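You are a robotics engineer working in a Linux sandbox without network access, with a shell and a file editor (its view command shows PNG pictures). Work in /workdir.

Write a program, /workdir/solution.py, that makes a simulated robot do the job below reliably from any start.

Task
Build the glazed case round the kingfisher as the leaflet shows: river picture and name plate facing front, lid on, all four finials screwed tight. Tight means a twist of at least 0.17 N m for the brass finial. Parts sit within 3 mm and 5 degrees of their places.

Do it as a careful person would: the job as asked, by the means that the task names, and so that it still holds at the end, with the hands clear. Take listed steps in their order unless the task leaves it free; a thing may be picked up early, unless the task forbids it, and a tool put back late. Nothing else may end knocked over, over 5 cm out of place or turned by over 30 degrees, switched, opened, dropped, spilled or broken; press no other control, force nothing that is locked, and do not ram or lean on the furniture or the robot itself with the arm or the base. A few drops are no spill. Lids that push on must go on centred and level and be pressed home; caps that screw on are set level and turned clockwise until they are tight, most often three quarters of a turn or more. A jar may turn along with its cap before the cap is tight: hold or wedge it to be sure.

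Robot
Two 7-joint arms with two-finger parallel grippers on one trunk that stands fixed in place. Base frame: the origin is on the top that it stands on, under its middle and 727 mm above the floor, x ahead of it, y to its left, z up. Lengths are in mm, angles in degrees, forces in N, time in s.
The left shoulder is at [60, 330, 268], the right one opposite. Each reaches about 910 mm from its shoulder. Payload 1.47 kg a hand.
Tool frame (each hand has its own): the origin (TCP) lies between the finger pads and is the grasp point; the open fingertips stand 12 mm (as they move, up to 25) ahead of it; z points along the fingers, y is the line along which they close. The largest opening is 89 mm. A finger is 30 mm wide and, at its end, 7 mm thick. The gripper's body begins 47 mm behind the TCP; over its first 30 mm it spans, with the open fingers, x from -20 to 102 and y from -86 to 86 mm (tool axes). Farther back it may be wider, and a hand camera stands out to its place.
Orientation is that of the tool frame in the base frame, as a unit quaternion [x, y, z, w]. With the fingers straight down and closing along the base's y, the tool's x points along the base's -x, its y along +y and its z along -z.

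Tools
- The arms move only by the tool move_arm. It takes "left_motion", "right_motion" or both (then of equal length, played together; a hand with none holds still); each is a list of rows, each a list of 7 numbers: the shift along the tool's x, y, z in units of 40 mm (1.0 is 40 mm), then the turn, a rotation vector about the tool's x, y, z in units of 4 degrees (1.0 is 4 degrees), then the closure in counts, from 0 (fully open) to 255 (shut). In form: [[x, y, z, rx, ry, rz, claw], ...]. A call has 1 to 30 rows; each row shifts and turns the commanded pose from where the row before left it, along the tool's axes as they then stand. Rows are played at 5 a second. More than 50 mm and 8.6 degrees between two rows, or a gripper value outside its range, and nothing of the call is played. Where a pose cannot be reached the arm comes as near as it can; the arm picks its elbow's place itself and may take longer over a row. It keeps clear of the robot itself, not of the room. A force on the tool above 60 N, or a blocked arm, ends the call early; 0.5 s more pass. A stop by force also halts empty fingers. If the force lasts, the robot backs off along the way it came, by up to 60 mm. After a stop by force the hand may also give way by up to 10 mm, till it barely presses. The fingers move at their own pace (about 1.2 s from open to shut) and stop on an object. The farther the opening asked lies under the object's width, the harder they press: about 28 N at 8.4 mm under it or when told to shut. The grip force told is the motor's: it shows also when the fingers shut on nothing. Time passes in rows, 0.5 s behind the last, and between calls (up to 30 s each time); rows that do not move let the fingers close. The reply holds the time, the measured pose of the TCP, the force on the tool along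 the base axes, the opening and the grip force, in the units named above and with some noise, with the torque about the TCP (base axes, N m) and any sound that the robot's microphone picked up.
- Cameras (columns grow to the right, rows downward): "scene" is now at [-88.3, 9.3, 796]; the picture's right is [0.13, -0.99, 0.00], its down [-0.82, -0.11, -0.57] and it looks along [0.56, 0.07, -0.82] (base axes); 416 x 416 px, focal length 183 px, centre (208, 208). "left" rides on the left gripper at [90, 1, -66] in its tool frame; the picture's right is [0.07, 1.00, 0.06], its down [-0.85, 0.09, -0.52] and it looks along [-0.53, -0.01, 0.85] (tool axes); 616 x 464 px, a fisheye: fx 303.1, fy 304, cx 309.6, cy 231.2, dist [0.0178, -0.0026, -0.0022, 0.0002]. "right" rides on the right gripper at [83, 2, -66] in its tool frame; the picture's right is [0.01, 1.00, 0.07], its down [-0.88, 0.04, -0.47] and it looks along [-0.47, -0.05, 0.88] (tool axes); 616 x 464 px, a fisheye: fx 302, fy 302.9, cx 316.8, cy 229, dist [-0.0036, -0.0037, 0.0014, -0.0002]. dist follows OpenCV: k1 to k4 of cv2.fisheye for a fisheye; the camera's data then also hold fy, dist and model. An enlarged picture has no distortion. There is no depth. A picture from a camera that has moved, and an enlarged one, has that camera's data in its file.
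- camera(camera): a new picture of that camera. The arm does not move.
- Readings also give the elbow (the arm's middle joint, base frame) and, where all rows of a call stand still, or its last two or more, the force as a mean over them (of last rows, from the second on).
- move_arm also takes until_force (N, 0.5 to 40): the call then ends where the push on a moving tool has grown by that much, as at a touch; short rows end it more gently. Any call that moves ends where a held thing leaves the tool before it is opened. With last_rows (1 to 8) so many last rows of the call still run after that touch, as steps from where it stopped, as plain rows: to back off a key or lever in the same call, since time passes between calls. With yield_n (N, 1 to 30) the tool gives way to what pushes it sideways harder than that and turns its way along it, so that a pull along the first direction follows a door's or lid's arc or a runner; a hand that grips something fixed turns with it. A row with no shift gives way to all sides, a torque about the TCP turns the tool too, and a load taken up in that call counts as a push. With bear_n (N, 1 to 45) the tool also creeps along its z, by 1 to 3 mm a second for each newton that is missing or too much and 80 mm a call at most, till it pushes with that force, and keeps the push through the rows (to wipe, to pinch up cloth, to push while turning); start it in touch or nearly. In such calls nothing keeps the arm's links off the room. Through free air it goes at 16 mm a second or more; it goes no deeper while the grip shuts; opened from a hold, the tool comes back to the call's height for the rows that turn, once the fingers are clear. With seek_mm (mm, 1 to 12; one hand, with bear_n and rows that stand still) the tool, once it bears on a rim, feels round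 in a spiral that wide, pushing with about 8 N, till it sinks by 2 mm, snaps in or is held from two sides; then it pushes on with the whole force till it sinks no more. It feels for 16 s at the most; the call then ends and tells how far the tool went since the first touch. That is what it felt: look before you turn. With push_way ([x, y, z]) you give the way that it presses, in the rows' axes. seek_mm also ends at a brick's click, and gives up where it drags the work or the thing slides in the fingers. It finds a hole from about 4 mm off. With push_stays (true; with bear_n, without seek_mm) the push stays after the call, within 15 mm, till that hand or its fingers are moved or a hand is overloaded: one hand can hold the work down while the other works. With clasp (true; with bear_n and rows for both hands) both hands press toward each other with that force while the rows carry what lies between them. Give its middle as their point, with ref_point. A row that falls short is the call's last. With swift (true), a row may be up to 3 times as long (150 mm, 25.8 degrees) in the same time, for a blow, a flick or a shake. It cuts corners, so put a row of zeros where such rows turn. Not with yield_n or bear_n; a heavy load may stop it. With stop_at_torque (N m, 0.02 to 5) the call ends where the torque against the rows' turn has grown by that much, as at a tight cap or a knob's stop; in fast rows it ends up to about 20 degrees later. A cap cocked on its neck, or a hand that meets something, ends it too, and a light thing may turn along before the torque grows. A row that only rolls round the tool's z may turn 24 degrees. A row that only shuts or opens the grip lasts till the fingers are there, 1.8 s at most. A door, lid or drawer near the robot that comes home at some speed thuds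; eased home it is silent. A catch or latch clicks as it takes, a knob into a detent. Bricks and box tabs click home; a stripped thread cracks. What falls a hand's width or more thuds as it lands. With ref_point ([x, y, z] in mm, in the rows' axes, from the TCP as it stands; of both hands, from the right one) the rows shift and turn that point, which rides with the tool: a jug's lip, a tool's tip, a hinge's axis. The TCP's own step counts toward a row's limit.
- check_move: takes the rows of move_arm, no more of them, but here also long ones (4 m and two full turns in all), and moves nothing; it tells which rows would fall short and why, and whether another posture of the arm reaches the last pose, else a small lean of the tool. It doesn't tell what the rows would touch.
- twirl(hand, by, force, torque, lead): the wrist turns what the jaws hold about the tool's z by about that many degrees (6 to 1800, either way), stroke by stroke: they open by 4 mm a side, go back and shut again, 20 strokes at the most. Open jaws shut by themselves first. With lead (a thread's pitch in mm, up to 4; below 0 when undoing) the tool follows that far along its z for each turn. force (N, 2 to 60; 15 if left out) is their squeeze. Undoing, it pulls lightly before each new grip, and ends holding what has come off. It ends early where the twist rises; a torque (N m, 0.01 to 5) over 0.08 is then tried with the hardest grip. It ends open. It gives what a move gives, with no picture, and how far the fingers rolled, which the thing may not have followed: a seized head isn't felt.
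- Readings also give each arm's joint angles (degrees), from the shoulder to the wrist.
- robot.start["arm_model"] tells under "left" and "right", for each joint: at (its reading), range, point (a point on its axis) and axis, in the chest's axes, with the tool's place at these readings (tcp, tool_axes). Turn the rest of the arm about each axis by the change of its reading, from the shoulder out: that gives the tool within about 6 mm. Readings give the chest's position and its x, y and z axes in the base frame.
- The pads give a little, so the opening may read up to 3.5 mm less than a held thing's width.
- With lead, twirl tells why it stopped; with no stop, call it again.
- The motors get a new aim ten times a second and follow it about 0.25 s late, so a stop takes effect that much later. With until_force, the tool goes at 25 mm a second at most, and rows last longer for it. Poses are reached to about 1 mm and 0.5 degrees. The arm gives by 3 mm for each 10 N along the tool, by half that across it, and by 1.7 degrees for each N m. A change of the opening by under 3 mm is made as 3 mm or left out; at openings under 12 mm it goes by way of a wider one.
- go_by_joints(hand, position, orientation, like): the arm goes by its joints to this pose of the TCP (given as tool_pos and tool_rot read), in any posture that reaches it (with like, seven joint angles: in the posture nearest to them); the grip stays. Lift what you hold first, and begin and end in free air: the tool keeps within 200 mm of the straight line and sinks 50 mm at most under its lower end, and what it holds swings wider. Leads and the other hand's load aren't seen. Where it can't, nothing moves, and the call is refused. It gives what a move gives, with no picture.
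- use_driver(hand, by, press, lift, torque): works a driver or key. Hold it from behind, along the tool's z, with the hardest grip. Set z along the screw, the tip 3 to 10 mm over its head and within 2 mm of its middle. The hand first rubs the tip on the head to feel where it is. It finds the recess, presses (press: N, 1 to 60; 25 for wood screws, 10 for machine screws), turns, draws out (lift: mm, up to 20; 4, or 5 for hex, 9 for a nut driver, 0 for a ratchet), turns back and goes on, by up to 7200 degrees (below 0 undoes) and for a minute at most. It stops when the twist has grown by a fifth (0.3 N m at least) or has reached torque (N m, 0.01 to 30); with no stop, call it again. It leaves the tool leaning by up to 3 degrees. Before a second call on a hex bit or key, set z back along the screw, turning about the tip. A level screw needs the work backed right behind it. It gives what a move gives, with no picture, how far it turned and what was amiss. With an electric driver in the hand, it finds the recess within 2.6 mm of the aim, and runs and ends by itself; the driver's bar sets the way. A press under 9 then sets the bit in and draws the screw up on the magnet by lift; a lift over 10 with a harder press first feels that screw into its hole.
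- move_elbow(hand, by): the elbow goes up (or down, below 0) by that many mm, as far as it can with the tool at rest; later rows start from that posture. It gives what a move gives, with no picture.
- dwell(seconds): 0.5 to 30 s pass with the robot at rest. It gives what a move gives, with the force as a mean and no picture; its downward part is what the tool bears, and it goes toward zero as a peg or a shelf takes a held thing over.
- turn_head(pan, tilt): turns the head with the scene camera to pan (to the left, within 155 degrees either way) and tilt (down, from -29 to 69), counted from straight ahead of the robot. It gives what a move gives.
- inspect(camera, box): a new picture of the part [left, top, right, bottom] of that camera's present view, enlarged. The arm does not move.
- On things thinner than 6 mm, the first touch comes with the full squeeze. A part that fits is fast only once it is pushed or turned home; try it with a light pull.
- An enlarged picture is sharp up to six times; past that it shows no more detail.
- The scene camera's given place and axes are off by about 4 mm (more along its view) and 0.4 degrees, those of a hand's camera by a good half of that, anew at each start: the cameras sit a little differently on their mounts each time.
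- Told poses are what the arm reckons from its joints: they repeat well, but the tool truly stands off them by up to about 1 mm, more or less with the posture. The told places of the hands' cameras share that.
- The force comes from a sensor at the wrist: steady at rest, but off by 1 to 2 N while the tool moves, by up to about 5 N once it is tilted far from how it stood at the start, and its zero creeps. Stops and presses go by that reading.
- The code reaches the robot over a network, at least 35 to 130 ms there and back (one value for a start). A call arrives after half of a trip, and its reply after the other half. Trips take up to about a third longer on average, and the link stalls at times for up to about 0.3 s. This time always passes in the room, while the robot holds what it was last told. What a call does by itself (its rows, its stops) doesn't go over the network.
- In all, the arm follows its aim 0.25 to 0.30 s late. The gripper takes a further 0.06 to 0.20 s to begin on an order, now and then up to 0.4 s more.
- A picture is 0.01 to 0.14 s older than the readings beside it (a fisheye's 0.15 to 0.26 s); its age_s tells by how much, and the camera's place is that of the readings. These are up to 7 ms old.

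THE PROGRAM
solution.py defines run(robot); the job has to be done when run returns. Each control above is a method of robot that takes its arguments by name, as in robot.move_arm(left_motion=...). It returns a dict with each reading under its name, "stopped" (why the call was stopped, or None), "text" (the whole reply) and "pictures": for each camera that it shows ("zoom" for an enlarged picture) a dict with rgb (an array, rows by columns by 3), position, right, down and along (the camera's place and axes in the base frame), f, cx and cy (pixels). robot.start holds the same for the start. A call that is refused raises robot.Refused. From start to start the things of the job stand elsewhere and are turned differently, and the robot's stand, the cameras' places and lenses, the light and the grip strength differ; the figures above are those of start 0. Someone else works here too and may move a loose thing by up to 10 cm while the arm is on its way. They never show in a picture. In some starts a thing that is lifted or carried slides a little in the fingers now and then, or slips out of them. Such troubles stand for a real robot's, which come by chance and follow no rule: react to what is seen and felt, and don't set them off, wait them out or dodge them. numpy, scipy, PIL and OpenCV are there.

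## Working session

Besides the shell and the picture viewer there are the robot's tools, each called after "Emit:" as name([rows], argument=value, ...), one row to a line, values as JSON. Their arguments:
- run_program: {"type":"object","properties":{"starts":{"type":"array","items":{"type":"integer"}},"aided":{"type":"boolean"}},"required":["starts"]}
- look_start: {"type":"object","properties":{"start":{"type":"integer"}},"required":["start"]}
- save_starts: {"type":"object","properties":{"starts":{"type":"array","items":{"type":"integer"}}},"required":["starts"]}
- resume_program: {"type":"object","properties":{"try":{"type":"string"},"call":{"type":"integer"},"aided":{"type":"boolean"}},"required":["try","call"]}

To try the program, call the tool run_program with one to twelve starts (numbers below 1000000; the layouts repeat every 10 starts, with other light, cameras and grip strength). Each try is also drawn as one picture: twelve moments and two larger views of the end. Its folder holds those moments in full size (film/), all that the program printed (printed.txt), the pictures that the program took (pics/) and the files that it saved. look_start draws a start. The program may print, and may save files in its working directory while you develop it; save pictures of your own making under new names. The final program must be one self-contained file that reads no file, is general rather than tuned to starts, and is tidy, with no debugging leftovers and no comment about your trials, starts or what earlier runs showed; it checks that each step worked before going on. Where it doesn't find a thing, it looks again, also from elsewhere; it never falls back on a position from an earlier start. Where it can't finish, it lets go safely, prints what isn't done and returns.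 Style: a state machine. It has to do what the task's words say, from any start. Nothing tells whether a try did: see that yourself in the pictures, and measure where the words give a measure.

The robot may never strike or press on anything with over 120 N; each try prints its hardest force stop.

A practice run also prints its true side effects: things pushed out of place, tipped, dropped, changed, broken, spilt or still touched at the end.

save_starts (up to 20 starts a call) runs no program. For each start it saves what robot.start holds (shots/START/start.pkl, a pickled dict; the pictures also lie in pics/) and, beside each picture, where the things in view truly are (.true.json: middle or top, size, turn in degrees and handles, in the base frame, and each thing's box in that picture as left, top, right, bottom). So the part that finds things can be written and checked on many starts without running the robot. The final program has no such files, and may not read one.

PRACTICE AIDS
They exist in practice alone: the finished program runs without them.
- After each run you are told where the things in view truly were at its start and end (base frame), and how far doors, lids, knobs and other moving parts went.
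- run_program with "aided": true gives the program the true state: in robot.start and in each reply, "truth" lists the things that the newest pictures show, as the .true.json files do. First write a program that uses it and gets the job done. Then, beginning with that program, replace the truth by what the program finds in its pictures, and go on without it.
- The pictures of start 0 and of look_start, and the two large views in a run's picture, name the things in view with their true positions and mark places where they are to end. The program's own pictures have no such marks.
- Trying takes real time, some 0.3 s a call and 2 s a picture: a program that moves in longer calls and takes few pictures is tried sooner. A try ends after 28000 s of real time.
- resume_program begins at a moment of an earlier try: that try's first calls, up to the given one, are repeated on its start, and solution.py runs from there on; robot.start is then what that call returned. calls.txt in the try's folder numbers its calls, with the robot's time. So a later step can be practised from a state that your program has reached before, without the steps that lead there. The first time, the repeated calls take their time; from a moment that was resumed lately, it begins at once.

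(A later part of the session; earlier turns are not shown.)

```bash
cd /workdir && cat src/d_bench.py
```

```text
# ---------------------------------------------------------------------------------- the bench

FOUND = 0.38    # the least support of a part in a place where it is expected
SURE = 0.54     # the same, anywhere else
MAST = Shape([lathe((52, 0), (52, 45)), box(62, 24, 45, 110), lathe((20, 110), (20, 300))])     # of the robot's head


@dataclass(eq=False)
class Part:
    kind: Kind
    place: np.ndarray
    seat: np.ndarray = None     # its pose in the case's frame, once it is built in


def face_points(shape, face, eye):
    """Points of a shape's upper body, or of its front, back or top if that faces the eye."""
    if face == "body":
        points = shape.skin[shape.skin[:, 2] > 0.6 * shape.high[2]]
        return 0.7 * points + 0.3 * points.mean(0)
    _, side, top = normal = {"front": (0, -1, 0), "back": (0, 1, 0), "top": (0, 0, 1)}[face]
    heights = [1] if top else np.linspace(0.6, 0.85, 4)
    points = np.array(list(itertools.product(np.linspace(-0.8, 0.8, 25), [side], heights))) * shape.high
    return points if unit(eye - shape.middle) @ normal > 0.15 else points[:0]


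def tint_miss(views, kind, place, screens):
    """How far the colours at that place are from those of the kind; strong ones may differ more."""
    misses = []
    for view, (face, known) in itertools.product(views, kind.tints.items()):
        points = apply(place, face_points(kind.shape, face, apply(inverse(place), view.eye)))
        tints = np.vstack([known, view.tints(points, screens)])
        tints /= 1 + 2 * length(tints)[:, None]
        if len(tints) > 10:
            misses.append(np.quantile(length(tints[1:] - tints[0]), 0.3))
    return np.mean(misses) if misses else 0.0


def front_mark(view, kind, place, screens):
    """How plainly the front shows the right way up, from -1 to 1: letters high up, or a sky lighter than the river."""
    shape, heights = kind.shape, (0.68, 0.72, 0.76) if kind.lettered else (0.2, 0.8)
    points = apply(place, [[shape.high * (x, -1, z) for x in np.linspace(-0.7, 0.7, 60)] for z in heights])
    facing = -unit(apply(inverse(place), view.eye) - shape.middle)[1]
    shown = np.all([view.shows(row, screens) for row in points], axis=0)
    if facing < 0.2 or shown.sum() < 20:
        return 0.0
    levels = sample(view.image, view.project(points[:, shown])).mean(2) + 0.01
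    line = levels.mean(0)
    ripple = np.abs(line[4:] - 2 * line[2:-2] + line[:-4]) / (1.6 * view.grain)
    return facing * np.log2(np.clip(np.median(ripple if kind.lettered else (levels[1] / levels[0]) ** 3), 0.5, 2))


def right_way(views, kind, place, screens):
    """Of the poses with the same outline, that in which the front and the colours agree best; and how well they do."""
    sided = "back" in kind.tints
    ways = [place @ kind.turned(*turn) for turn in itertools.product((0, 180) if sided else [0], repeat=2)]
    marks = [0.2 * min(sum(front_mark(view, kind, way, screens) for view in views if sided), 1.5)
             - 3 * max(tint_miss(views, kind, way, screens) - 0.07, 0) - 0.1 * (tilt_of(way) > 165) * sided
             for way in ways]
    return ways[np.argmax(marks)], max(marks)


def peg_up(views, kind, place):
    """The pose turned about the body's middle till the peg is where the views show its colour, if they do."""
    middle = 0.42 * UP * kind.shape.high
    ways = [pose(apply(place, middle), yaw, tilt) @ pose(-middle)
            for tilt in range(100, 181, 5) for yaw in range(0, 360, 10)]
    pegs = np.array([apply(way, 0.6 * UP * kind.shape.low) for way in ways])
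    misses = np.mean([np.minimum(length(view.colours(pegs) - kind.peg), 0.3) for view in views], axis=0)
    return ways[misses.argmin()] if misses.min() < 0.14 else place


def measure_plinth(views, rough, scale):
    """From views of one camera round the plinth: the camera's correction, the plinth's pose and its scale."""
    guesses = Relief(views, rough, 170, 2).search(plinth_shape(scale), pose(), 360, 1) if views else ()
    if not guesses:
        return None
    fits = [(*refine(views, plinth_shape(size), guesses[0], (5, 5, 10, 0.1, 0.1, 2), 10, slack=1.5), size)
            for size in scale * np.linspace(0.92, 1.08, 7)]
    case, _, scale = max(fits, key=lambda fit: fit[1])
    for _ in range(2):
        result = calibrate(views, plinth_shape(scale), case)
        if result is None:
            return None
        correction, case, scale = *result[:2], scale * result[2]
    return correction, case, scale


def way_out(tool):
    """The steepest direction in which the fingers slide off a thing between them."""
    return unit(UP - tool[:3, 1] * tool[2, 1])


def clearance(tool, opening, obstacles):
    """How near the hand comes to the obstacles on its way down to that pose, up to 20 mm."""
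    hand = hand_shape(round(opening))
    points = obstacles[length(obstacles[:, :2] - apply(tool, -80 * UP)[:2]) < 170]
    points = np.vstack([points - way_out(tool) * lift for lift in (0, 25, 50)])
    points = points[points[:, 2] > apply(tool, hand.corners)[:, 2].min() - 1.5]
    return hand.gap(apply(inverse(tool), points)).min(initial=20.0)


class Bench:
    """What is known of the case and of the parts round it."""

    def __init__(self, case, scale):
        self.case, self.scale = case, scale
        self.plinth, self.kinds = plinth_shape(scale), part_kinds(scale)
        self.parts, self.stands = [], [(MAST, pose())]
        self.trays = sorted((case @ pose((x * scale, 40 * scale, 0)) for x in (280, 0, -280)), key=lambda at: -at[1, 3])

    @property
    def floor(self):
        return self.case[2, 3]

    @property
    def deck(self):
        """The height of the case's top face."""
        closed = any(part.kind.name == "lid" and part.seat is not None for part in self.parts)
        return self.scale * (LID_TOP if closed else SAND)

    def loose(self, kind=None):
        return [part for part in self.parts if part.seat is None and kind in (None, part.kind)]

    def missing(self, kind):
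        return len(kind.seats) - sum(part.kind is kind for part in self.parts)

    def free_seats(self, kind):
        taken = [part.seat[:3, 3] for part in self.parts if part.kind is kind and part.seat is not None]
        return [seat for seat in kind.seats if all(length(seat[:3, 3] - other) > 1 for other in taken)]

    def solids(self, but=None):
        parts = [(part.kind.shape, part.place) for part in self.parts if part is not but]
        return [(self.plinth, self.case)] + parts + self.stands

    def obstacles(self, but=None):
        points = np.vstack([apply(place, shape.skin) for shape, place in self.solids(but)])
        return points[np.unique((points / 4).round(), axis=0, return_index=True)[1]]

    def follow_case(self, views):
        """See where the case stands now, and shift each camera's views so that they agree on it."""
        screens = self.solids()[1:]
        case, support = refine(views, self.plinth, self.case, (3, 3, 0.3, 0.05, 0.05, 1.5), 5, screens)
        if not support > SURE:
            guesses = [self.case] + Relief(views, self.case, 240, 2).search(self.plinth, pose(), 360, 4)
            fits = [refine(views, self.plinth, guess, (10, 10, 0.3, 0.05, 0.05, 5), 14, screens)
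                    for guess in guesses if length(turn_between(guess, self.case)) < 60]
            case, support = max([(case, support)] + fits, key=lambda fit: np.nan_to_num(fit[1]))
        if not support > FOUND:
            raise Setback("the case is not where it stood")
        case = pose((*case[:2, 3], self.floor), heading_of(case[:, 0]))
        for part in self.parts:
            if part.seat is not None:
                part.place = case @ inverse(self.case) @ part.place
        self.case = case
        for group in [list(group) for _, group in itertools.groupby(views, lambda view: view.source)]:
            seen, support = refine(group, self.plinth, case, (0.6, 0.6, 0.6, 0.12, 0.12, 0.12), 1.9, screens)
            for view in group if support > FOUND else ():
                view.move(case @ inverse(seen))

    def examine(self, views, kind, place, but=None, doubt=1.0):
        """Fit a loose part near that place; returns its pose and its support."""
        pivot = pose(apply(place, kind.shape.middle), heading_of(place[:, 0]))
        spread = np.multiply(doubt, (4, 12, 12, 12))
        if tilt_of(place) < UPRIGHT and abs(place[2, 3] - self.floor - kind.rest) < 3:
            pivot = at_height(pivot, apply(place, kind.shape.corners)[:, 2].max())
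            spread = 1, 5 if kind.flat else 1, 1, 6
        return refine(views, kind.shape, place, (5, 5, *np.multiply(doubt, spread)), 8, self.solids(but),
                      kind.slack + 0.15, pivot)

    def recognise(self, views, kind, guess):
        """The pose of a part near the guess, and a score for its outline, letters and colours."""
        (place, support), screens = self.examine(views, kind, guess), self.solids()
        if not support > FOUND:
            return place, 0.0
        place, support = self.examine(views, kind, peg_up(views, kind, place) if kind.peg else place, doubt=0.6)
        shown = np.mean([view.shows(apply(place, kind.shape.skin[::5]), screens) for view in views])
        place, mark = right_way(views, kind, place, screens)
        return place, support * min(0.4 + shown, 1) + mark

    def taken(self, kind, place):
        """Whether a part at that place would be stuck in a known thing."""
        points = apply(place, kind.shape.skin[::5])
        return any((shape.gap(apply(inverse(other), points)) < 3).mean() > 0.6
                   for shape, other in self.solids() if shape is not kind.stand)

    def review(self, reliefs):
        """Forget the parts that are no longer where they were."""
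        for part in list(self.parts):
            relief = min(reliefs, key=lambda relief: length((relief.middle - part.place)[:2, 3]))
            if part.seat is None:
                part.place, support = self.examine(relief.views, part.kind, part.place, part, 0.5)
                gone = not support > SURE + 0.1
            else:
                gone = self.examine(relief.views, part.kind, part.place, part, 0.3)[1] < FOUND + 0.1
            if gone:
                self.parts.remove(part)

    def guesses(self, relief, kind, decks):
        """Where the relief may show a part of that kind: on the tray, on decks of such heights, or in a seat.

        A finial on its side has few level edges, so it is also tried wherever one may stand upright.
        """
        spots = []
        for posture in kind.postures(decks):
            guesses = relief.search(kind.shape, posture, 360 if tilt_of(posture) else kind.symmetry, 20)
            free = (guess for guess in guesses if not self.taken(kind, guess))
            free = list(itertools.islice(free, self.missing(kind) + 4))
            spots = spots or [(*guess[:2, 3], self.floor) for guess in free]
            yield from free
            if tilt_of(posture) and kind.thread:
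                yield from (pose(spot, yaw) @ posture for spot in spots for yaw in range(0, 360, 45))
        if kind.sheet and decks:
            for guess in itertools.islice(relief.sheets(kind.shape), 8):
                yield min(guess, guess @ kind.turned(0, 180), key=tilt_of)
        if relief.middle is self.trays[1]:
            yield from (shifted(self.case @ seat, UP * kind.thread / 2) for seat in self.free_seats(kind))

    def discover(self, reliefs):
        """Add the missing parts, the largest ones first. reliefs maps each relief to the heights of its decks."""
        for kind in sorted(filter(self.missing, self.kinds), key=lambda kind: -kind.shape.solids[0].area):
            fits = [self.recognise(relief.views, kind, guess)
                    for relief, decks in reliefs.items() for guess in self.guesses(relief, kind, decks)]
            for place, score in sorted(fits, key=lambda fit: -fit[1]):
                if score > SURE and self.missing(kind) and not self.taken(kind, place):
                    self.add(Part(kind, place))

    def add(self, part):
        kind = part.kind
        foot = pose((*part.place[:2, 3], self.floor), heading_of(self.trays[0][:, 0]))
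        stands = [place for shape, place in self.stands if shape is kind.stand]
        if kind.stand and len(stands) < len(kind.seats) and all(length((foot - at)[:2, 3]) > 25 for at in stands):
            self.stands.append((kind.stand, foot))
        if not kind.thread:
            part.seat = next((seat for seat in self.free_seats(kind) if self.sits(part, seat)), None)
        self.parts.append(part)

    def sits(self, part, seat):
        """Whether the part lies within 3 mm and 5 degrees of that seat."""
        kind, seen = part.kind, inverse(self.case @ seat) @ part.place
        turn = (heading_of(seen[:, 0]) + kind.symmetry / 2) % kind.symmetry - kind.symmetry / 2
        middle = UP * kind.shape.middle
        return length(apply(seen, middle) - middle) < 3 and np.hypot(tilt_of(seen), turn * (kind.symmetry > ROUND)) < 5
```

```bash
cd /workdir && cat src/e_arm.py
```

```text
# ---------------------------------------------------------------------------------- the robot

WIDEST = 88.9


class Setback(Exception):
    """A step did not work."""


class Blocked(Setback):
    """An arm cannot go the way that was planned."""


def fingertip(opening):
    """How far ahead of the TCP the fingers end; they swing on links."""
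    return np.sqrt(55 ** 2 - (opening / 2 - 9) ** 2) - 30.4


@lru_cache(maxsize=None)
def hand_shape(opening):
    """The gripper and its camera in the tool frame."""
    pad, tip = opening / 2, fingertip(opening)

    def slab(*rows):
        return np.array([(sign * x, y, z) for x, ys, z in rows for y in ys for sign in (-1, 1)])

    finger = [
        slab((12, (pad, pad + 7), tip), (15, (pad, pad + 7), tip - 3), (15, (pad, pad + 7), tip - 43)),
        slab((9, (pad, pad + 13), tip - 7), (9, (pad, pad + 13), tip - 43)),
        slab((17, (pad + 5, pad + 19), tip - 39), (17, (12,), -76), (13, (pad + 35,), tip - 58),
             (13, (59 + 0.3 * opening,), -70), (13, (50,), -100)),
    ]
    body = [
        slab((20, (-30, 30), -47), (25, (-50, 50), -77), (38, (-52, 52), -100), (38, (-52, 52), -150)),
        box(14, 25, -120, -85, (-43, 0)),
        box(18, 15, -85, -48, (86, 1)),
        box(37, 15, -150, -85, (67, 1)),
        lathe((45, -150), (45, -250), sides=8),
    ]
    return Shape(finger + [solid * (1, -1, 1) for solid in finger] + body)


def camera_pose(picture):
    matrix = pose(picture["position"])
    axes = np.column_stack([picture["right"], picture["down"], picture["along"]])
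    matrix[:3, :3] = Rotation.from_matrix(axes).as_matrix()
    return matrix


def numbers(values):
    return [float(value) for value in values]


class Chain:
    """The joints of one arm."""

    STRAIGHTEST = 40    # of the elbow
    INWARD = 10         # the left shoulder would brush the leaflet beside it if it turned farther out

    def __init__(self, model, chest):
        self.zero, self.range = np.array(model["at"]), np.array(model["range"])
        self.points, self.axes = np.array(model["point"]) + chest, unit(np.array(model["axis"]))
        self.tool = pose(np.array(model["tcp"]) + chest)
        self.tool[:3, :3] = np.transpose(model["tool_axes"])
        self.shoulder = self.points[0]

    def forward(self, joints):
        """The tool's pose, and a point and the axis of each joint."""
        turn, shift, points, axes = np.eye(3), np.zeros(3), [], []
        for point, axis, angle in zip(self.points, self.axes, np.radians(joints - self.zero)):
            points.append(turn @ point + shift)
            axes.append(turn @ axis)
            turn = turn @ cv2.Rodrigues(axis * angle)[0]
            shift = points[-1] - turn @ point
        moved = np.eye(4)
        moved[:3, :3], moved[:3, 3] = turn, shift
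        return moved @ self.tool, np.array(points), np.array(axes)

    def solve(self, target, margin=3.0):
        """Joint angles, elbow up and off their limits, that reach the target; or None."""
        joints = np.array([heading_of(target[:3, 3] - self.shoulder) * self.axes[0, 2], 10, 0, 100, 0, 70, 0])
        tool, _, axes = self.forward(joints)
        x, wanted = tool[:3, 1], target[:3, 1]
        joints[6] = np.degrees(np.arctan2(np.cross(x, wanted) @ axes[6], x @ wanted))
        joints = self.converge(joints, target, fixed=2)
        if joints is not None and self.shoulder[1] > 0 and joints[0] < self.INWARD:
            joints[[0, 2]] = self.INWARD, joints[0] - self.INWARD
            joints = self.converge(joints, target, fixed=0)
        if joints is None or joints[3] < self.STRAIGHTEST:
            return None
        return joints if ((joints > self.range[:, 0] + margin) & (joints < self.range[:, 1] - margin)).all() else None

    def converge(self, joints, target, fixed):
        """Move all joints but one till the tool is at the target."""
        free = np.arange(7) != fixed
        for _ in range(30):
            tool, points, axes = self.forward(joints)
            miss = np.r_[target[:3, 3] - tool[:3, 3], 200 * cv2.Rodrigues(target[:3, :3] @ tool[:3, :3].T)[0][:, 0]]
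            if length(miss) < 0.3:
                return (joints + 177) % 360 - 177
            jacobian = np.r_[np.cross(axes, tool[:3, 3] - points).T, 200 * axes.T][:, free]
            step = jacobian.T @ np.linalg.solve(jacobian @ jacobian.T + 25 * np.eye(6), miss)
            joints[free] += np.degrees(step) * min(1, 0.4 / np.abs(step).max())
        return None


class Arm:
    """One arm with its gripper and camera. aim is the pose that it was last told to take."""

    def __init__(self, robot, side, readings):
        self.robot, self.side, self.readings = robot, side, readings
        self.chain = Chain(readings["arm_model"][side], np.array(readings["chest position"]))
        self.sign = np.sign(self.chain.shoulder[1])
        self.bias, self.correction, self.grey = np.zeros(3), np.eye(4), np.zeros(2)
        picture = readings["pictures"][side]
        self.lens = picture["f"], np.array([picture["cx"], picture["cy"]]), np.array(picture["rgb"].shape[1::-1])
        self.mount = inverse(self.tool) @ camera_pose(picture)
        self.aim, self.opening = self.tool, WIDEST
        self.moved = False
        self.other = None

    def read(self, name):
        return np.array(self.readings[f"{self.side}_{name}"], float)

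    @property
    def tool(self):
        matrix = pose(self.read("tool_pos") + self.bias)
        matrix[:3, :3] = Rotation.from_quat(self.read("tool_rot")).as_matrix()
        return matrix

    @property
    def width(self):
        return float(self.read("width"))

    @property
    def holding(self):
        return self.opening == 0 and self.width > 1.0

    def outward(self, point):
        """The heading from the shoulder to a point."""
        return heading_of(point - self.chain.shoulder)

    def call(self, control, **arguments):
        """Work a control; returns why it was stopped, or None."""
        held = self.holding
        try:
            reply = getattr(self.robot, control)(**arguments)
        except self.robot.Refused as refusal:
            raise Blocked(f"{control} was refused: {refusal}") from refusal
        self.readings.update(reply)
        self.moved = control not in ("dwell", "inspect")
        if held and not self.holding and "left the tool" in reply["text"]:
            self.aim = self.tool
            raise Setback("the part slipped out of the fingers")
        return reply["stopped"]

    def play(self, rows, **options):
        claw = 255 * (1 - self.opening / WIDEST)
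        return self.call("move_arm", **{f"{self.side}_motion": [numbers([*row, claw]) for row in rows]}, **options)

    def grip(self, opening):
        if opening != self.opening:
            self.opening = min(opening, WIDEST)
            self.play([np.zeros(6)])

    def glide(self, target, speed=150.0, touch=None):
        """Go straight to the target. With touch (N), returns whether something was met on the way."""
        start = self.aim
        shift, turn = target[:3, 3] - start[:3, 3], turn_between(start, target)
        count = int(np.clip(np.ceil(max(5 * length(shift) / speed, length(turn) / 6)), 1, 30))
        rows = [np.r_[shift @ (start @ twist(np.r_[0, 0, 0, turn * k / count]))[:3, :3] / 40, turn / 4] / count
                for k in range(count)]
        stopped = self.play(rows, **({"until_force": touch} if touch else {}))
        if not stopped:
            self.aim = target
        elif touch and "as much as was asked" in stopped:
            share = np.clip((self.tool[:3, 3] - start[:3, 3]) @ shift / max(shift @ shift, 1e-6), 0, 1)
            self.aim = shifted(start @ twist(np.r_[0, 0, 0, turn * share]), shift * share)
        else:
            self.aim = self.tool
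            raise Setback(stopped)
        if length(self.tool[:3, 3] - self.aim[:3, 3]) > 5 + length(self.read("ft_force")):
            self.aim = self.tool
            raise Blocked("the arm fell short")
        return bool(stopped)

    def trim(self, target):
        """Make up for the joints' friction till the tool stands right over the target."""
        for _ in range(4):
            miss = (target[:3, 3] - self.tool[:3, 3]) * (1, 1, 0)
            if length(miss) < 0.45 or length((self.aim - target)[:2, 3]) > 2:
                return
            self.glide(shifted(self.aim, 0.6 * miss))

    def twirl(self, by):
        """Turn a finial on its thread; returns whether it got tight. The fingers end open."""
        self.opening = WIDEST
        stopped = self.call("twirl", hand=self.side, by=by, lead=PITCH if by > 0 else -PITCH, force=20,
                            torque=TIGHT if by > 0 else 2 * TIGHT)
        self.aim, self.opening = self.tool, self.width
        return "torque asked for" in (stopped or "")

    def raised(self, tool, height):
        tool = at_height(tool, height)
        return self.stretched(tool, apply(tool, FINGERTIP * UP))

    def rise(self, height):
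        if self.aim[2, 3] < height - 1:
            self.glide(self.raised(self.aim, height))

    def swing(self, target, load=(FINGERTIP * UP,), splits=2):
        """Go through free air by the joints, elbow up.

        It goes in stages where the load (tool frame) would dip, and takes a part straight there if it finds no way.
        """
        joints = self.chain.solve(target)
        if joints is None:
            raise Blocked("a pose is out of reach")
        halfway = self.chain.forward((self.read("joint angles") + joints) / 2)[0]
        first, middle, last = (apply(tool, load)[:, 2].min() for tool in (self.aim, halfway, target))
        dip = max(min(first, last) - middle, 0)
        halfway = self.raised(halfway, halfway[2, 3] + dip)
        can_split = splits and self.chain.solve(halfway) is not None
        if dip < 8 or not can_split:
            with contextlib.suppress(*([Blocked] if can_split or self.holding else [])):
                return self.turn_joints(target, joints)
        if not can_split:
            return self.glide(target)
        self.swing(halfway, load, splits - 1)
        return self.swing(target, load, splits - 1)

    def turn_joints(self, target, joints):
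        stopped = self.call("go_by_joints", hand=self.side, position=numbers(target[:3, 3] - self.bias),
                            orientation=numbers(Rotation.from_matrix(target[:3, :3]).as_quat()), like=numbers(joints))
        self.aim = self.tool if stopped else target
        if stopped:
            raise Setback(stopped)

    def stretched(self, tool, pivot):
        """The tool pose, leaned outward about the pivot no more than the arm needs to reach it."""
        frame = pose(pivot, self.outward(pivot))
        leaned = (frame @ pose(pitch=-lean) @ inverse(frame) @ tool for lean in range(0, 25, 6))
        return next((option for option in leaned if self.chain.solve(option) is not None), tool)

    def park(self):
        """Go to a place high up on the arm's own side."""
        place = self.chain.shoulder + (330, 110 * self.sign, 110)
        if length(self.aim[:3, 3] - place) > 5:
            self.swing(fingers_down(place, self.outward(place)))

    def bones(self, joints):
        """Points along the forearm and the hand."""
        tool, points, _ = self.chain.forward(joints)
        line = [points[3], points[5], apply(tool, 20 * UP), apply(tool, self.mount[:3, 3])]
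        return np.vstack([np.linspace(a, b, 8) for a, b in zip(line, line[1:])])

    def vantage(self, point, heading, slant, distance):
        """The tool pose from which the camera sees the point, slant off the vertical toward heading."""
        tool = fingers_down((0, 0, 0), heading, 22 - slant)
        eye = point + distance * pose(yaw=heading, pitch=slant)[:3, 2]
        return shifted(tool, eye - apply(tool, self.mount[:3, 3]))

    def orbit(self, point, count, slants, distance, floor):
        """So many poses that look at the point from as different sides as the arm can reach above floor."""
        poses = [self.vantage(point, self.outward(point) + turn, slant, distance)
                 for turn in range(-150, 151, 30) for slant in slants]
        poses = [tool for tool in poses if tool[2, 3] > floor and self.chain.solve(tool) is not None]
        marks = np.array([apply(tool, [self.mount[:3, 3], (0, 0, -150), (0, 100, 0)]).ravel() for tool in poses])
        chosen = [0] if poses else []
        while 0 < len(chosen) < min(count, len(poses)):
            chosen.append(length(marks[:, None] - marks[chosen]).min(1).argmax())
        return [poses[k] for k in chosen]

    def tour(self, poses, points, fine=False):
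        """Pictures of the points from those of the poses that the arm gets to."""
        views, backward = [], bool(self.read("joint angles")[6] > 0)
        for tool in sorted(poses, key=lambda tool: self.chain.solve(tool)[6], reverse=backward):
            with contextlib.suppress(Setback):
                self.swing(tool)
                views.append(self.look(points, fine=fine))
        self.park()
        return views

    def look(self, points, margin=6.0, fine=False):
        """An enlarged picture that takes in the points, and margin round them; a fine one is made of nine."""
        if self.moved:
            self.call("dwell", seconds=0.6)
        focal, centre, size = self.lens
        local = apply(inverse(self.tool @ self.mount), points)
        pixels = centre + focal * unit(local[:, :2]) * np.arctan2(length(local[:, :2]), local[:, 2])[:, None]
        rim = (focal * margin / length(local))[:, None]
        low, high = np.clip([(pixels - rim).min(0), (pixels + rim).max(0)], centre - 200, centre + (200, 170))
        half = np.clip((high - low).max() / 2, 52, 170)
        middle = np.clip((low + high) / 2, half, size - half)
        picture = self.enlarge(middle, half)
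        if fine:
            steps = np.array(list(itertools.product((-0.64, 0, 0.64), repeat=2)))
            picture = stitch(picture, [self.enlarge(middle + half * step, 0.36 * half) for step in steps])
        hands = [(hand_shape(round(arm.width)), arm.tool) for arm in (self, self.other)]
        return View(picture, shifted(camera_pose(picture), self.bias) @ self.correction, hands, self.grey, self.side)

    def enlarge(self, middle, half):
        self.call("inspect", camera=self.side, box=[int(edge) for edge in np.r_[middle - half, middle + half]])
        return self.readings["pictures"]["zoom"]
```

```bash
cd /workdir && cat src/f_plan.py
```

```text
# ---------------------------------------------------------------------------------- planning

TRANSIT = 290.0     # the least height of the TCP over the tray on the way between two places
GAPE = 12.0         # how much wider than a part the fingers open
BITE = 14.0         # how far the fingers reach over the rim of a fallen pane
STAND_OFF = 110.0   # from how far a hand closes in on a part that the other holds


@dataclass
class Plan:
    """How one hand takes a part and where it brings it."""
    arm: Arm
    part: Part
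    grasp: np.ndarray           # the tool's pose in the part's frame
    width: float                # of the part, between the fingers
    home: np.ndarray            # the part's pose where it is taken
    seat: np.ndarray = None     # the part's pose in the case's frame
    relay: "Plan" = None        # in place of a seat: the plan of the hand that takes a fallen part over
    aside: np.ndarray = None    # in place of both: the pose in which a part that is hemmed in is laid down
    cant: float = 0.0           # how much steeper than a fallen pane the fingers come in; it yields as it is lifted

    @property
    def rescue(self):
        return self.seat is None

    @property
    def opening(self):
        cos, sin, _ = direction(abs(self.cant))
        return opening_for(self.width / cos + BITE * sin, self.rescue)

    @property
    def canted(self):
        """The turn from the grasp to the pose in which the fingers shut."""
        hinge = (FINGERTIP - BITE / 2) * UP
        return pose(hinge, roll=self.cant) @ pose(-hinge)


def opening_for(width, rescue=False):
    return min(width + GAPE * (0.65 if rescue else 1), WIDEST)


def cheapest(options, count=None):
    """Tuples that begin with a cost, in its order."""
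    return sorted(options, key=lambda option: option[0])[:count]


def lifted(bench, arm, kind, place, grasp):
    """The tool pose right over that place, high enough for the part in hand to pass over the case."""
    tool = place @ grasp
    hang = tool[2, 3] - apply(place, kind.shape.corners)[:, 2].min()
    rise = UP * (bench.floor + max(TRANSIT, ROD_TIP * bench.scale + 28 + hang) - tool[2, 3])
    return arm.stretched(shifted(tool, rise), place[:3, 3] + rise)


def crowding(arm, tools, opening):
    """How much nearer than the robot allows the hand comes to its own column and to the other arm's shoulder."""
    points = np.vstack([apply(tool, hand_shape(round(opening)).corners) for tool in tools])
    points = points[points[:, 2] < 420, :2]
    return sum(radius - length(points - owner.chain.shoulder[:2]).min(initial=radius)
               for owner, radius in ((arm, 85), (arm.other, 132)))


def strain(arm, way, opening):
    """The cost of a way up from a place, which grows toward the arm's limits; None beyond them."""
    joints = [arm.chain.solve(tool) for tool in way]
    if any(angles is None or abs(angles[6]) > 160 for angles in joints):
        return None
    bend = max(68 - joints[1][3], 0) / 4 + max(joints[0][3] - 166, 0) / 2
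    return abs(joints[0][6]) / 100 + bend + crowding(arm, way, opening)


def holds(shape, grasp, width):
    """Whether the shape lies between the pads in that grasp, and clear of the rest of the hand."""
    x, y, z = (skin := apply(inverse(grasp), shape.skin)).T
    on_pads = (np.abs(x) < 11) & (np.abs(y) > 0.3 * width) & (np.abs(z - fingertip(width) + 16) < 13.5)
    return on_pads.any() and hand_shape(round(width) + 2).gap(skin).min() > -2


def hand_gap(grasp, width, other_grasp, other_width):
    """How near two hands come that hold the same part."""
    points = apply(inverse(grasp) @ other_grasp, hand_shape(round(other_width)).skin)
    return hand_shape(round(width)).gap(points[length(points) < 150]).min()


def meetings(bench, arm, grasp, other_grasp):
    """The costs and poses of a part high over the tray's back in which both hands reach it, each from its side."""
    point, frame = apply(bench.trays[1], (0, 90, TRANSIT + 50)), pose()
    frame[:3, :3] = Rotation.align_vectors([(1, 0, 0)], [(grasp - other_grasp)[:3, 2]])[0].as_matrix()
    for heading, roll in itertools.product((60, 90, 120), range(0, 360, 30)):
        place = pose(point, -arm.sign * heading, 0, roll) @ frame @ pose(-(grasp + other_grasp)[:3, 3] / 2)
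        tools = place @ grasp, place @ other_grasp, place @ other_grasp @ pose(-STAND_OFF * UP)
        if max(tool[2, 2] for tool in tools) < 0.15:
            joints = [owner.chain.solve(tool, 15) for owner, tool in zip((arm, arm.other, arm.other), tools)]
            if all(angles is not None and abs(angles[5]) > 15 for angles in joints):
                yield np.sum(np.abs(joints)[:, [4, 6]] / (90, 150)) + sum(tool[2, 2] for tool in tools), place


def way_inland(bench, plan):
    """The tool poses that take a part, just lifted near the table's edge, away from that; none if it is boxed in."""
    arm, shape, tray, cloud = plan.arm, plan.part.kind.shape, bench.trays[1], bench.obstacles(but=plan.part)
    depth = -apply(inverse(tray), plan.home[:3, 3])[1]
    for share, slant in itertools.product((1, 0.7) if depth > 80 else (), (0, -0.5 * arm.sign)):
        way = [shifted(arm.aim, 22 * UP + tray[:3, :2] @ (slant, 1) * run) for run in np.linspace(0, share * depth, 8)]
        room = min(min(clearance(tool, plan.width, cloud), shape.gap(apply(plan.grasp @ inverse(tool), cloud)).min())
                   for tool in way)
        if room > 8 and strain(arm, way, plan.width) is not None and not crowding(arm, way, plan.width):
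            return way[0], way[-1]
    return ()


class Planner:
    """Chooses the part, arm and grasp for a seat that leave the most room. Shuns blocked (arm, tool pose) pairs."""

    def __init__(self, bench, arms, kind, seat, blocked):
        self.bench, self.arms, self.kind, self.blocked = bench, arms, kind, blocked
        self.turns = [pose(yaw=yaw) for yaw in range(0, 360, kind.symmetry)]
        target, loose = bench.case @ seat, bench.loose(kind)
        in_the_way = [part for part in loose if length((part.place - target)[:2, 3]) < 30]
        self.clouds = {part: bench.obstacles(but=part) for part in in_the_way or loose}
        cloud = next(iter(self.clouds.values()))
        self.puts = [(grasp, width, self.best_turns(target, grasp, opening_for(width), cloud, kind.entry + 20))
                     for grasp, width in [*kind.grasps, *kind.second_grasps]]

    def plan(self):
        for way in (self.direct, self.relayed, self.aside):
            for _, plan in cheapest(option for part in self.clouds for option in way(part)):
                return plan
        raise Setback(f"no hand can take the {self.kind.name} to its place")

    def costs(self, place, grasp, opening, cloud, stroke, brush=0.0):
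        """The cost of that grasp at that place, with each arm that reaches there; it may brush things by so much."""
        tool = place @ grasp
        room = clearance(tool, opening, cloud) + brush if tilt_of(tool) > 128 else 0
        for arm in self.arms if room > 0 else ():
            way = tool, shifted(tool, stroke * UP), lifted(self.bench, arm, self.kind, place, grasp)
            cost, eye = strain(arm, way, opening), arm.mount[:3, 3]
            bans = sum(arm is who and length(apply(where, eye) - apply(tool, eye)) < 40 for who, where in self.blocked)
            if cost is not None:
                yield cost + 60 / (room + 1) + 8 * bans, arm

    def best_turns(self, place, *details):
        """For each arm that reaches there: the cost and the best of the part's like poses."""
        options = cheapest((cost, arm, place @ turn) for turn in self.turns
                           for cost, arm in self.costs(place @ turn, *details))
        return {arm: (cost, turned) for cost, arm, turned in reversed(options)}

    def direct(self, part):
        """Costs and plans by which one hand takes the part to the seat."""
        bench = self.bench
        for grasp, width, puts in self.puts[:len(self.kind.grasps)]:
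            picks = self.best_turns(part.place, grasp, opening_for(width), self.clouds[part], 60) if puts else {}
            for arm, (cost, place) in picks.items():
                lowest = apply(place @ grasp, hand_shape(round(width)).corners)[:, 2].min()
                if arm in puts and (tilt_of(place) < UPRIGHT or lowest > bench.floor + 2):
                    x, y, _ = apply(inverse(bench.case), place[:3, 3])
                    cost += puts[arm][0] + self.kind.lean(grasp) / 8 + length(grasp[:2, 3]) / 12 - y / 30
                    cost += 2 * (arm.sign * x * bench.case[1, 0] < 0)
                    yield cost, Plan(arm, part, grasp, width, place, inverse(bench.case) @ puts[arm][1])

    def clasps(self, part, waist, width, step, brush):
        """Costs and plans by which a hand takes a lying part from above, round that waist."""
        shape, hand, waist = self.kind.shape, hand_shape(round(width)), part.place @ waist
        ground, cloud = apply(part.place, shape.corners)[:, 2].min(), self.clouds[part]
        cloud, depth = cloud[cloud[:, 2] > ground + 3], min(shape.high[1] + 2, 7)
        for turn, lean in itertools.product(range(0, 360, step), range(-36, 37, 9)):
            across = waist[:3, :3] @ direction(turn)
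            if abs(across[2]) < np.sin(np.radians(min(step / 2, 35))):
                tool = frame_of(waist[:3, 3], across, unit(across * across[2] - UP))
                tool = tool @ pose(pitch=lean) @ pose(UP * (depth - fingertip(width)))
                tool = shifted(tool, UP * max(ground - 1 - apply(tool, hand.corners)[:, 2].min(), 0))
                plan = Plan(None, part, inverse(part.place) @ tool, width, part.place)
                if holds(shape, plan.grasp, width):
                    for cost, arm in self.costs(part.place, plan.grasp, plan.opening, cloud, 60, brush):
                        yield cost + abs(lean) / 6, replace(plan, arm=arm)

    def pinches(self, part, point, brush):
        """Costs and plans by which a hand takes a fallen pane by its faces, at that point of its rim."""
        shape = self.kind.shape
        inward = unit(np.isclose(point, shape.low) - 1.0 * np.isclose(point, shape.high))
        for side, cant in itertools.product((-1, 1), range(-48, 49, 12)):
            grasp = frame_of(point + (BITE - FINGERTIP) * inward, (0, side, 0), inward)
            plan = Plan(None, part, grasp, 2 * shape.high[1], part.place, cant=cant)
            hand = apply(part.place @ grasp @ plan.canted, hand_shape(round(plan.opening)).corners)
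            if hand[:, 2].min() > self.bench.floor + 1:
                for cost, arm in self.costs(part.place, grasp @ plan.canted, plan.opening, self.clouds[part], 60, brush):
                    yield cost + abs(cant) / 12 + length(np.cross(point - shape.middle, inward)) / 20, replace(plan, arm=arm)

    def rescues(self, part, brush=0.0):
        """Costs and plans by which a hand picks up a fallen part: the best few for each way to hold it."""
        ways = [self.clasps(part, *waist, brush) for waist in self.kind.waists if waist[1] < WIDEST - 2]
        ways += [self.pinches(part, point, brush) for point in rim_of(self.kind.shape, 4) if self.kind.sheet]
        return [option for way in ways for option in cheapest(way, 8)]

    def takers(self, giver):
        """Costs and plans by which the other hand takes the part from the giver's, and on to the seat."""
        arm = giver.arm.other
        for (grasp, width, puts), turn in itertools.product(self.puts, self.turns):
            if arm in puts and (self.kind.symmetry > 90 or abs((turn @ grasp)[:, 1] @ giver.grasp[:, 1]) < 0.09):
                gap = hand_gap(giver.grasp, giver.width, turn @ grasp, width)
                seat = inverse(self.bench.case) @ puts[arm][1] @ inverse(turn)
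                if gap > 0.5:
                    cost = puts[arm][0] + self.kind.lean(grasp) / 8 + 8 / gap
                    yield cost, Plan(arm, giver.part, turn @ grasp, width, None, seat)

    def relays(self, givers):
        """The likeliest of the givers' costs and plans, each with the plan of the hand that takes the part over."""
        flip = self.kind.turned(0, 180)
        flipped = [(cost, replace(plan, home=plan.home @ flip, grasp=flip @ plan.grasp)) for cost, plan in givers]
        pairs = [(cost + more, giver, taker) for cost, giver in givers + flipped * self.kind.reversible
                 for more, taker in cheapest(self.takers(giver), 2)]
        for cost, giver, taker in cheapest(pairs, 24):
            for more, place in cheapest(meetings(self.bench, giver.arm, giver.grasp, taker.grasp), 1):
                yield cost + more, replace(giver, relay=replace(taker, home=place))

    def relayed(self, part):
        """Costs and plans by which one hand picks the part up and the other takes it to the seat."""
        return self.relays(self.rescues(part))

    def aside(self, part):
        """Costs and plans by which a part that is hemmed in is laid on the free felt behind the case."""
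        shape, cloud = self.kind.shape, self.clouds[part]
        spot, foot = apply(self.bench.trays[1], (0, 100, 0)), apply(part.place, shape.middle)
        foot[2] = apply(part.place, shape.corners)[:, 2].min()
        places = [pose(spot, yaw) @ pose(-foot) @ part.place for yaw in range(0, 360, 30)]
        rooms = [(shape.gap(apply(inverse(place), cloud)).min(), place) for place in places]
        givers = [(cost, plan) for cost, plan in self.rescues(part, brush=2.5) if not plan.cant]
        for (cost, plan), (room, place) in itertools.product(cheapest(givers, 6), rooms):
            if room > 10 and length(spot - foot) > 30:
                for more, arm in self.costs(place, plan.grasp, plan.opening, cloud, 60):
                    if arm is plan.arm:
                        yield cost + more - room / 10, replace(plan, aside=place)


def plan_watch(arm, part, point, seated):
    """Where an arm best sees the part in the other hand and the point under it, clear of that hand's way down."""
    worker, options = arm.other, []
    postures = (worker.read("joint angles"), worker.chain.solve(seated))
    bones = np.vstack([worker.bones(joints) for joints in postures if joints is not None])
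    back = inverse(worker.tool)
    skin = apply(back @ part.place, part.kind.shape.skin[::3])
    for heading, distance in itertools.product(range(40, 171, 10), (340, 400)):
        tool = arm.vantage(point, arm.sign * heading, 76, distance)
        joints = arm.chain.solve(tool, margin=10)
        if joints is not None and length(arm.bones(joints)[:, None] - bones).min() > 190:
            eye = apply(back @ tool, arm.mount[:3, 3])
            shown = 1 - hand_shape(round(worker.width)).hides(skin, eye).mean()
            options.append((np.sqrt(shown) * (0.5 + min(abs(unit(eye)[1]), 0.8)) - distance / 4000, tool))
    return max(options, key=lambda option: option[0], default=(0, None))[1]
```

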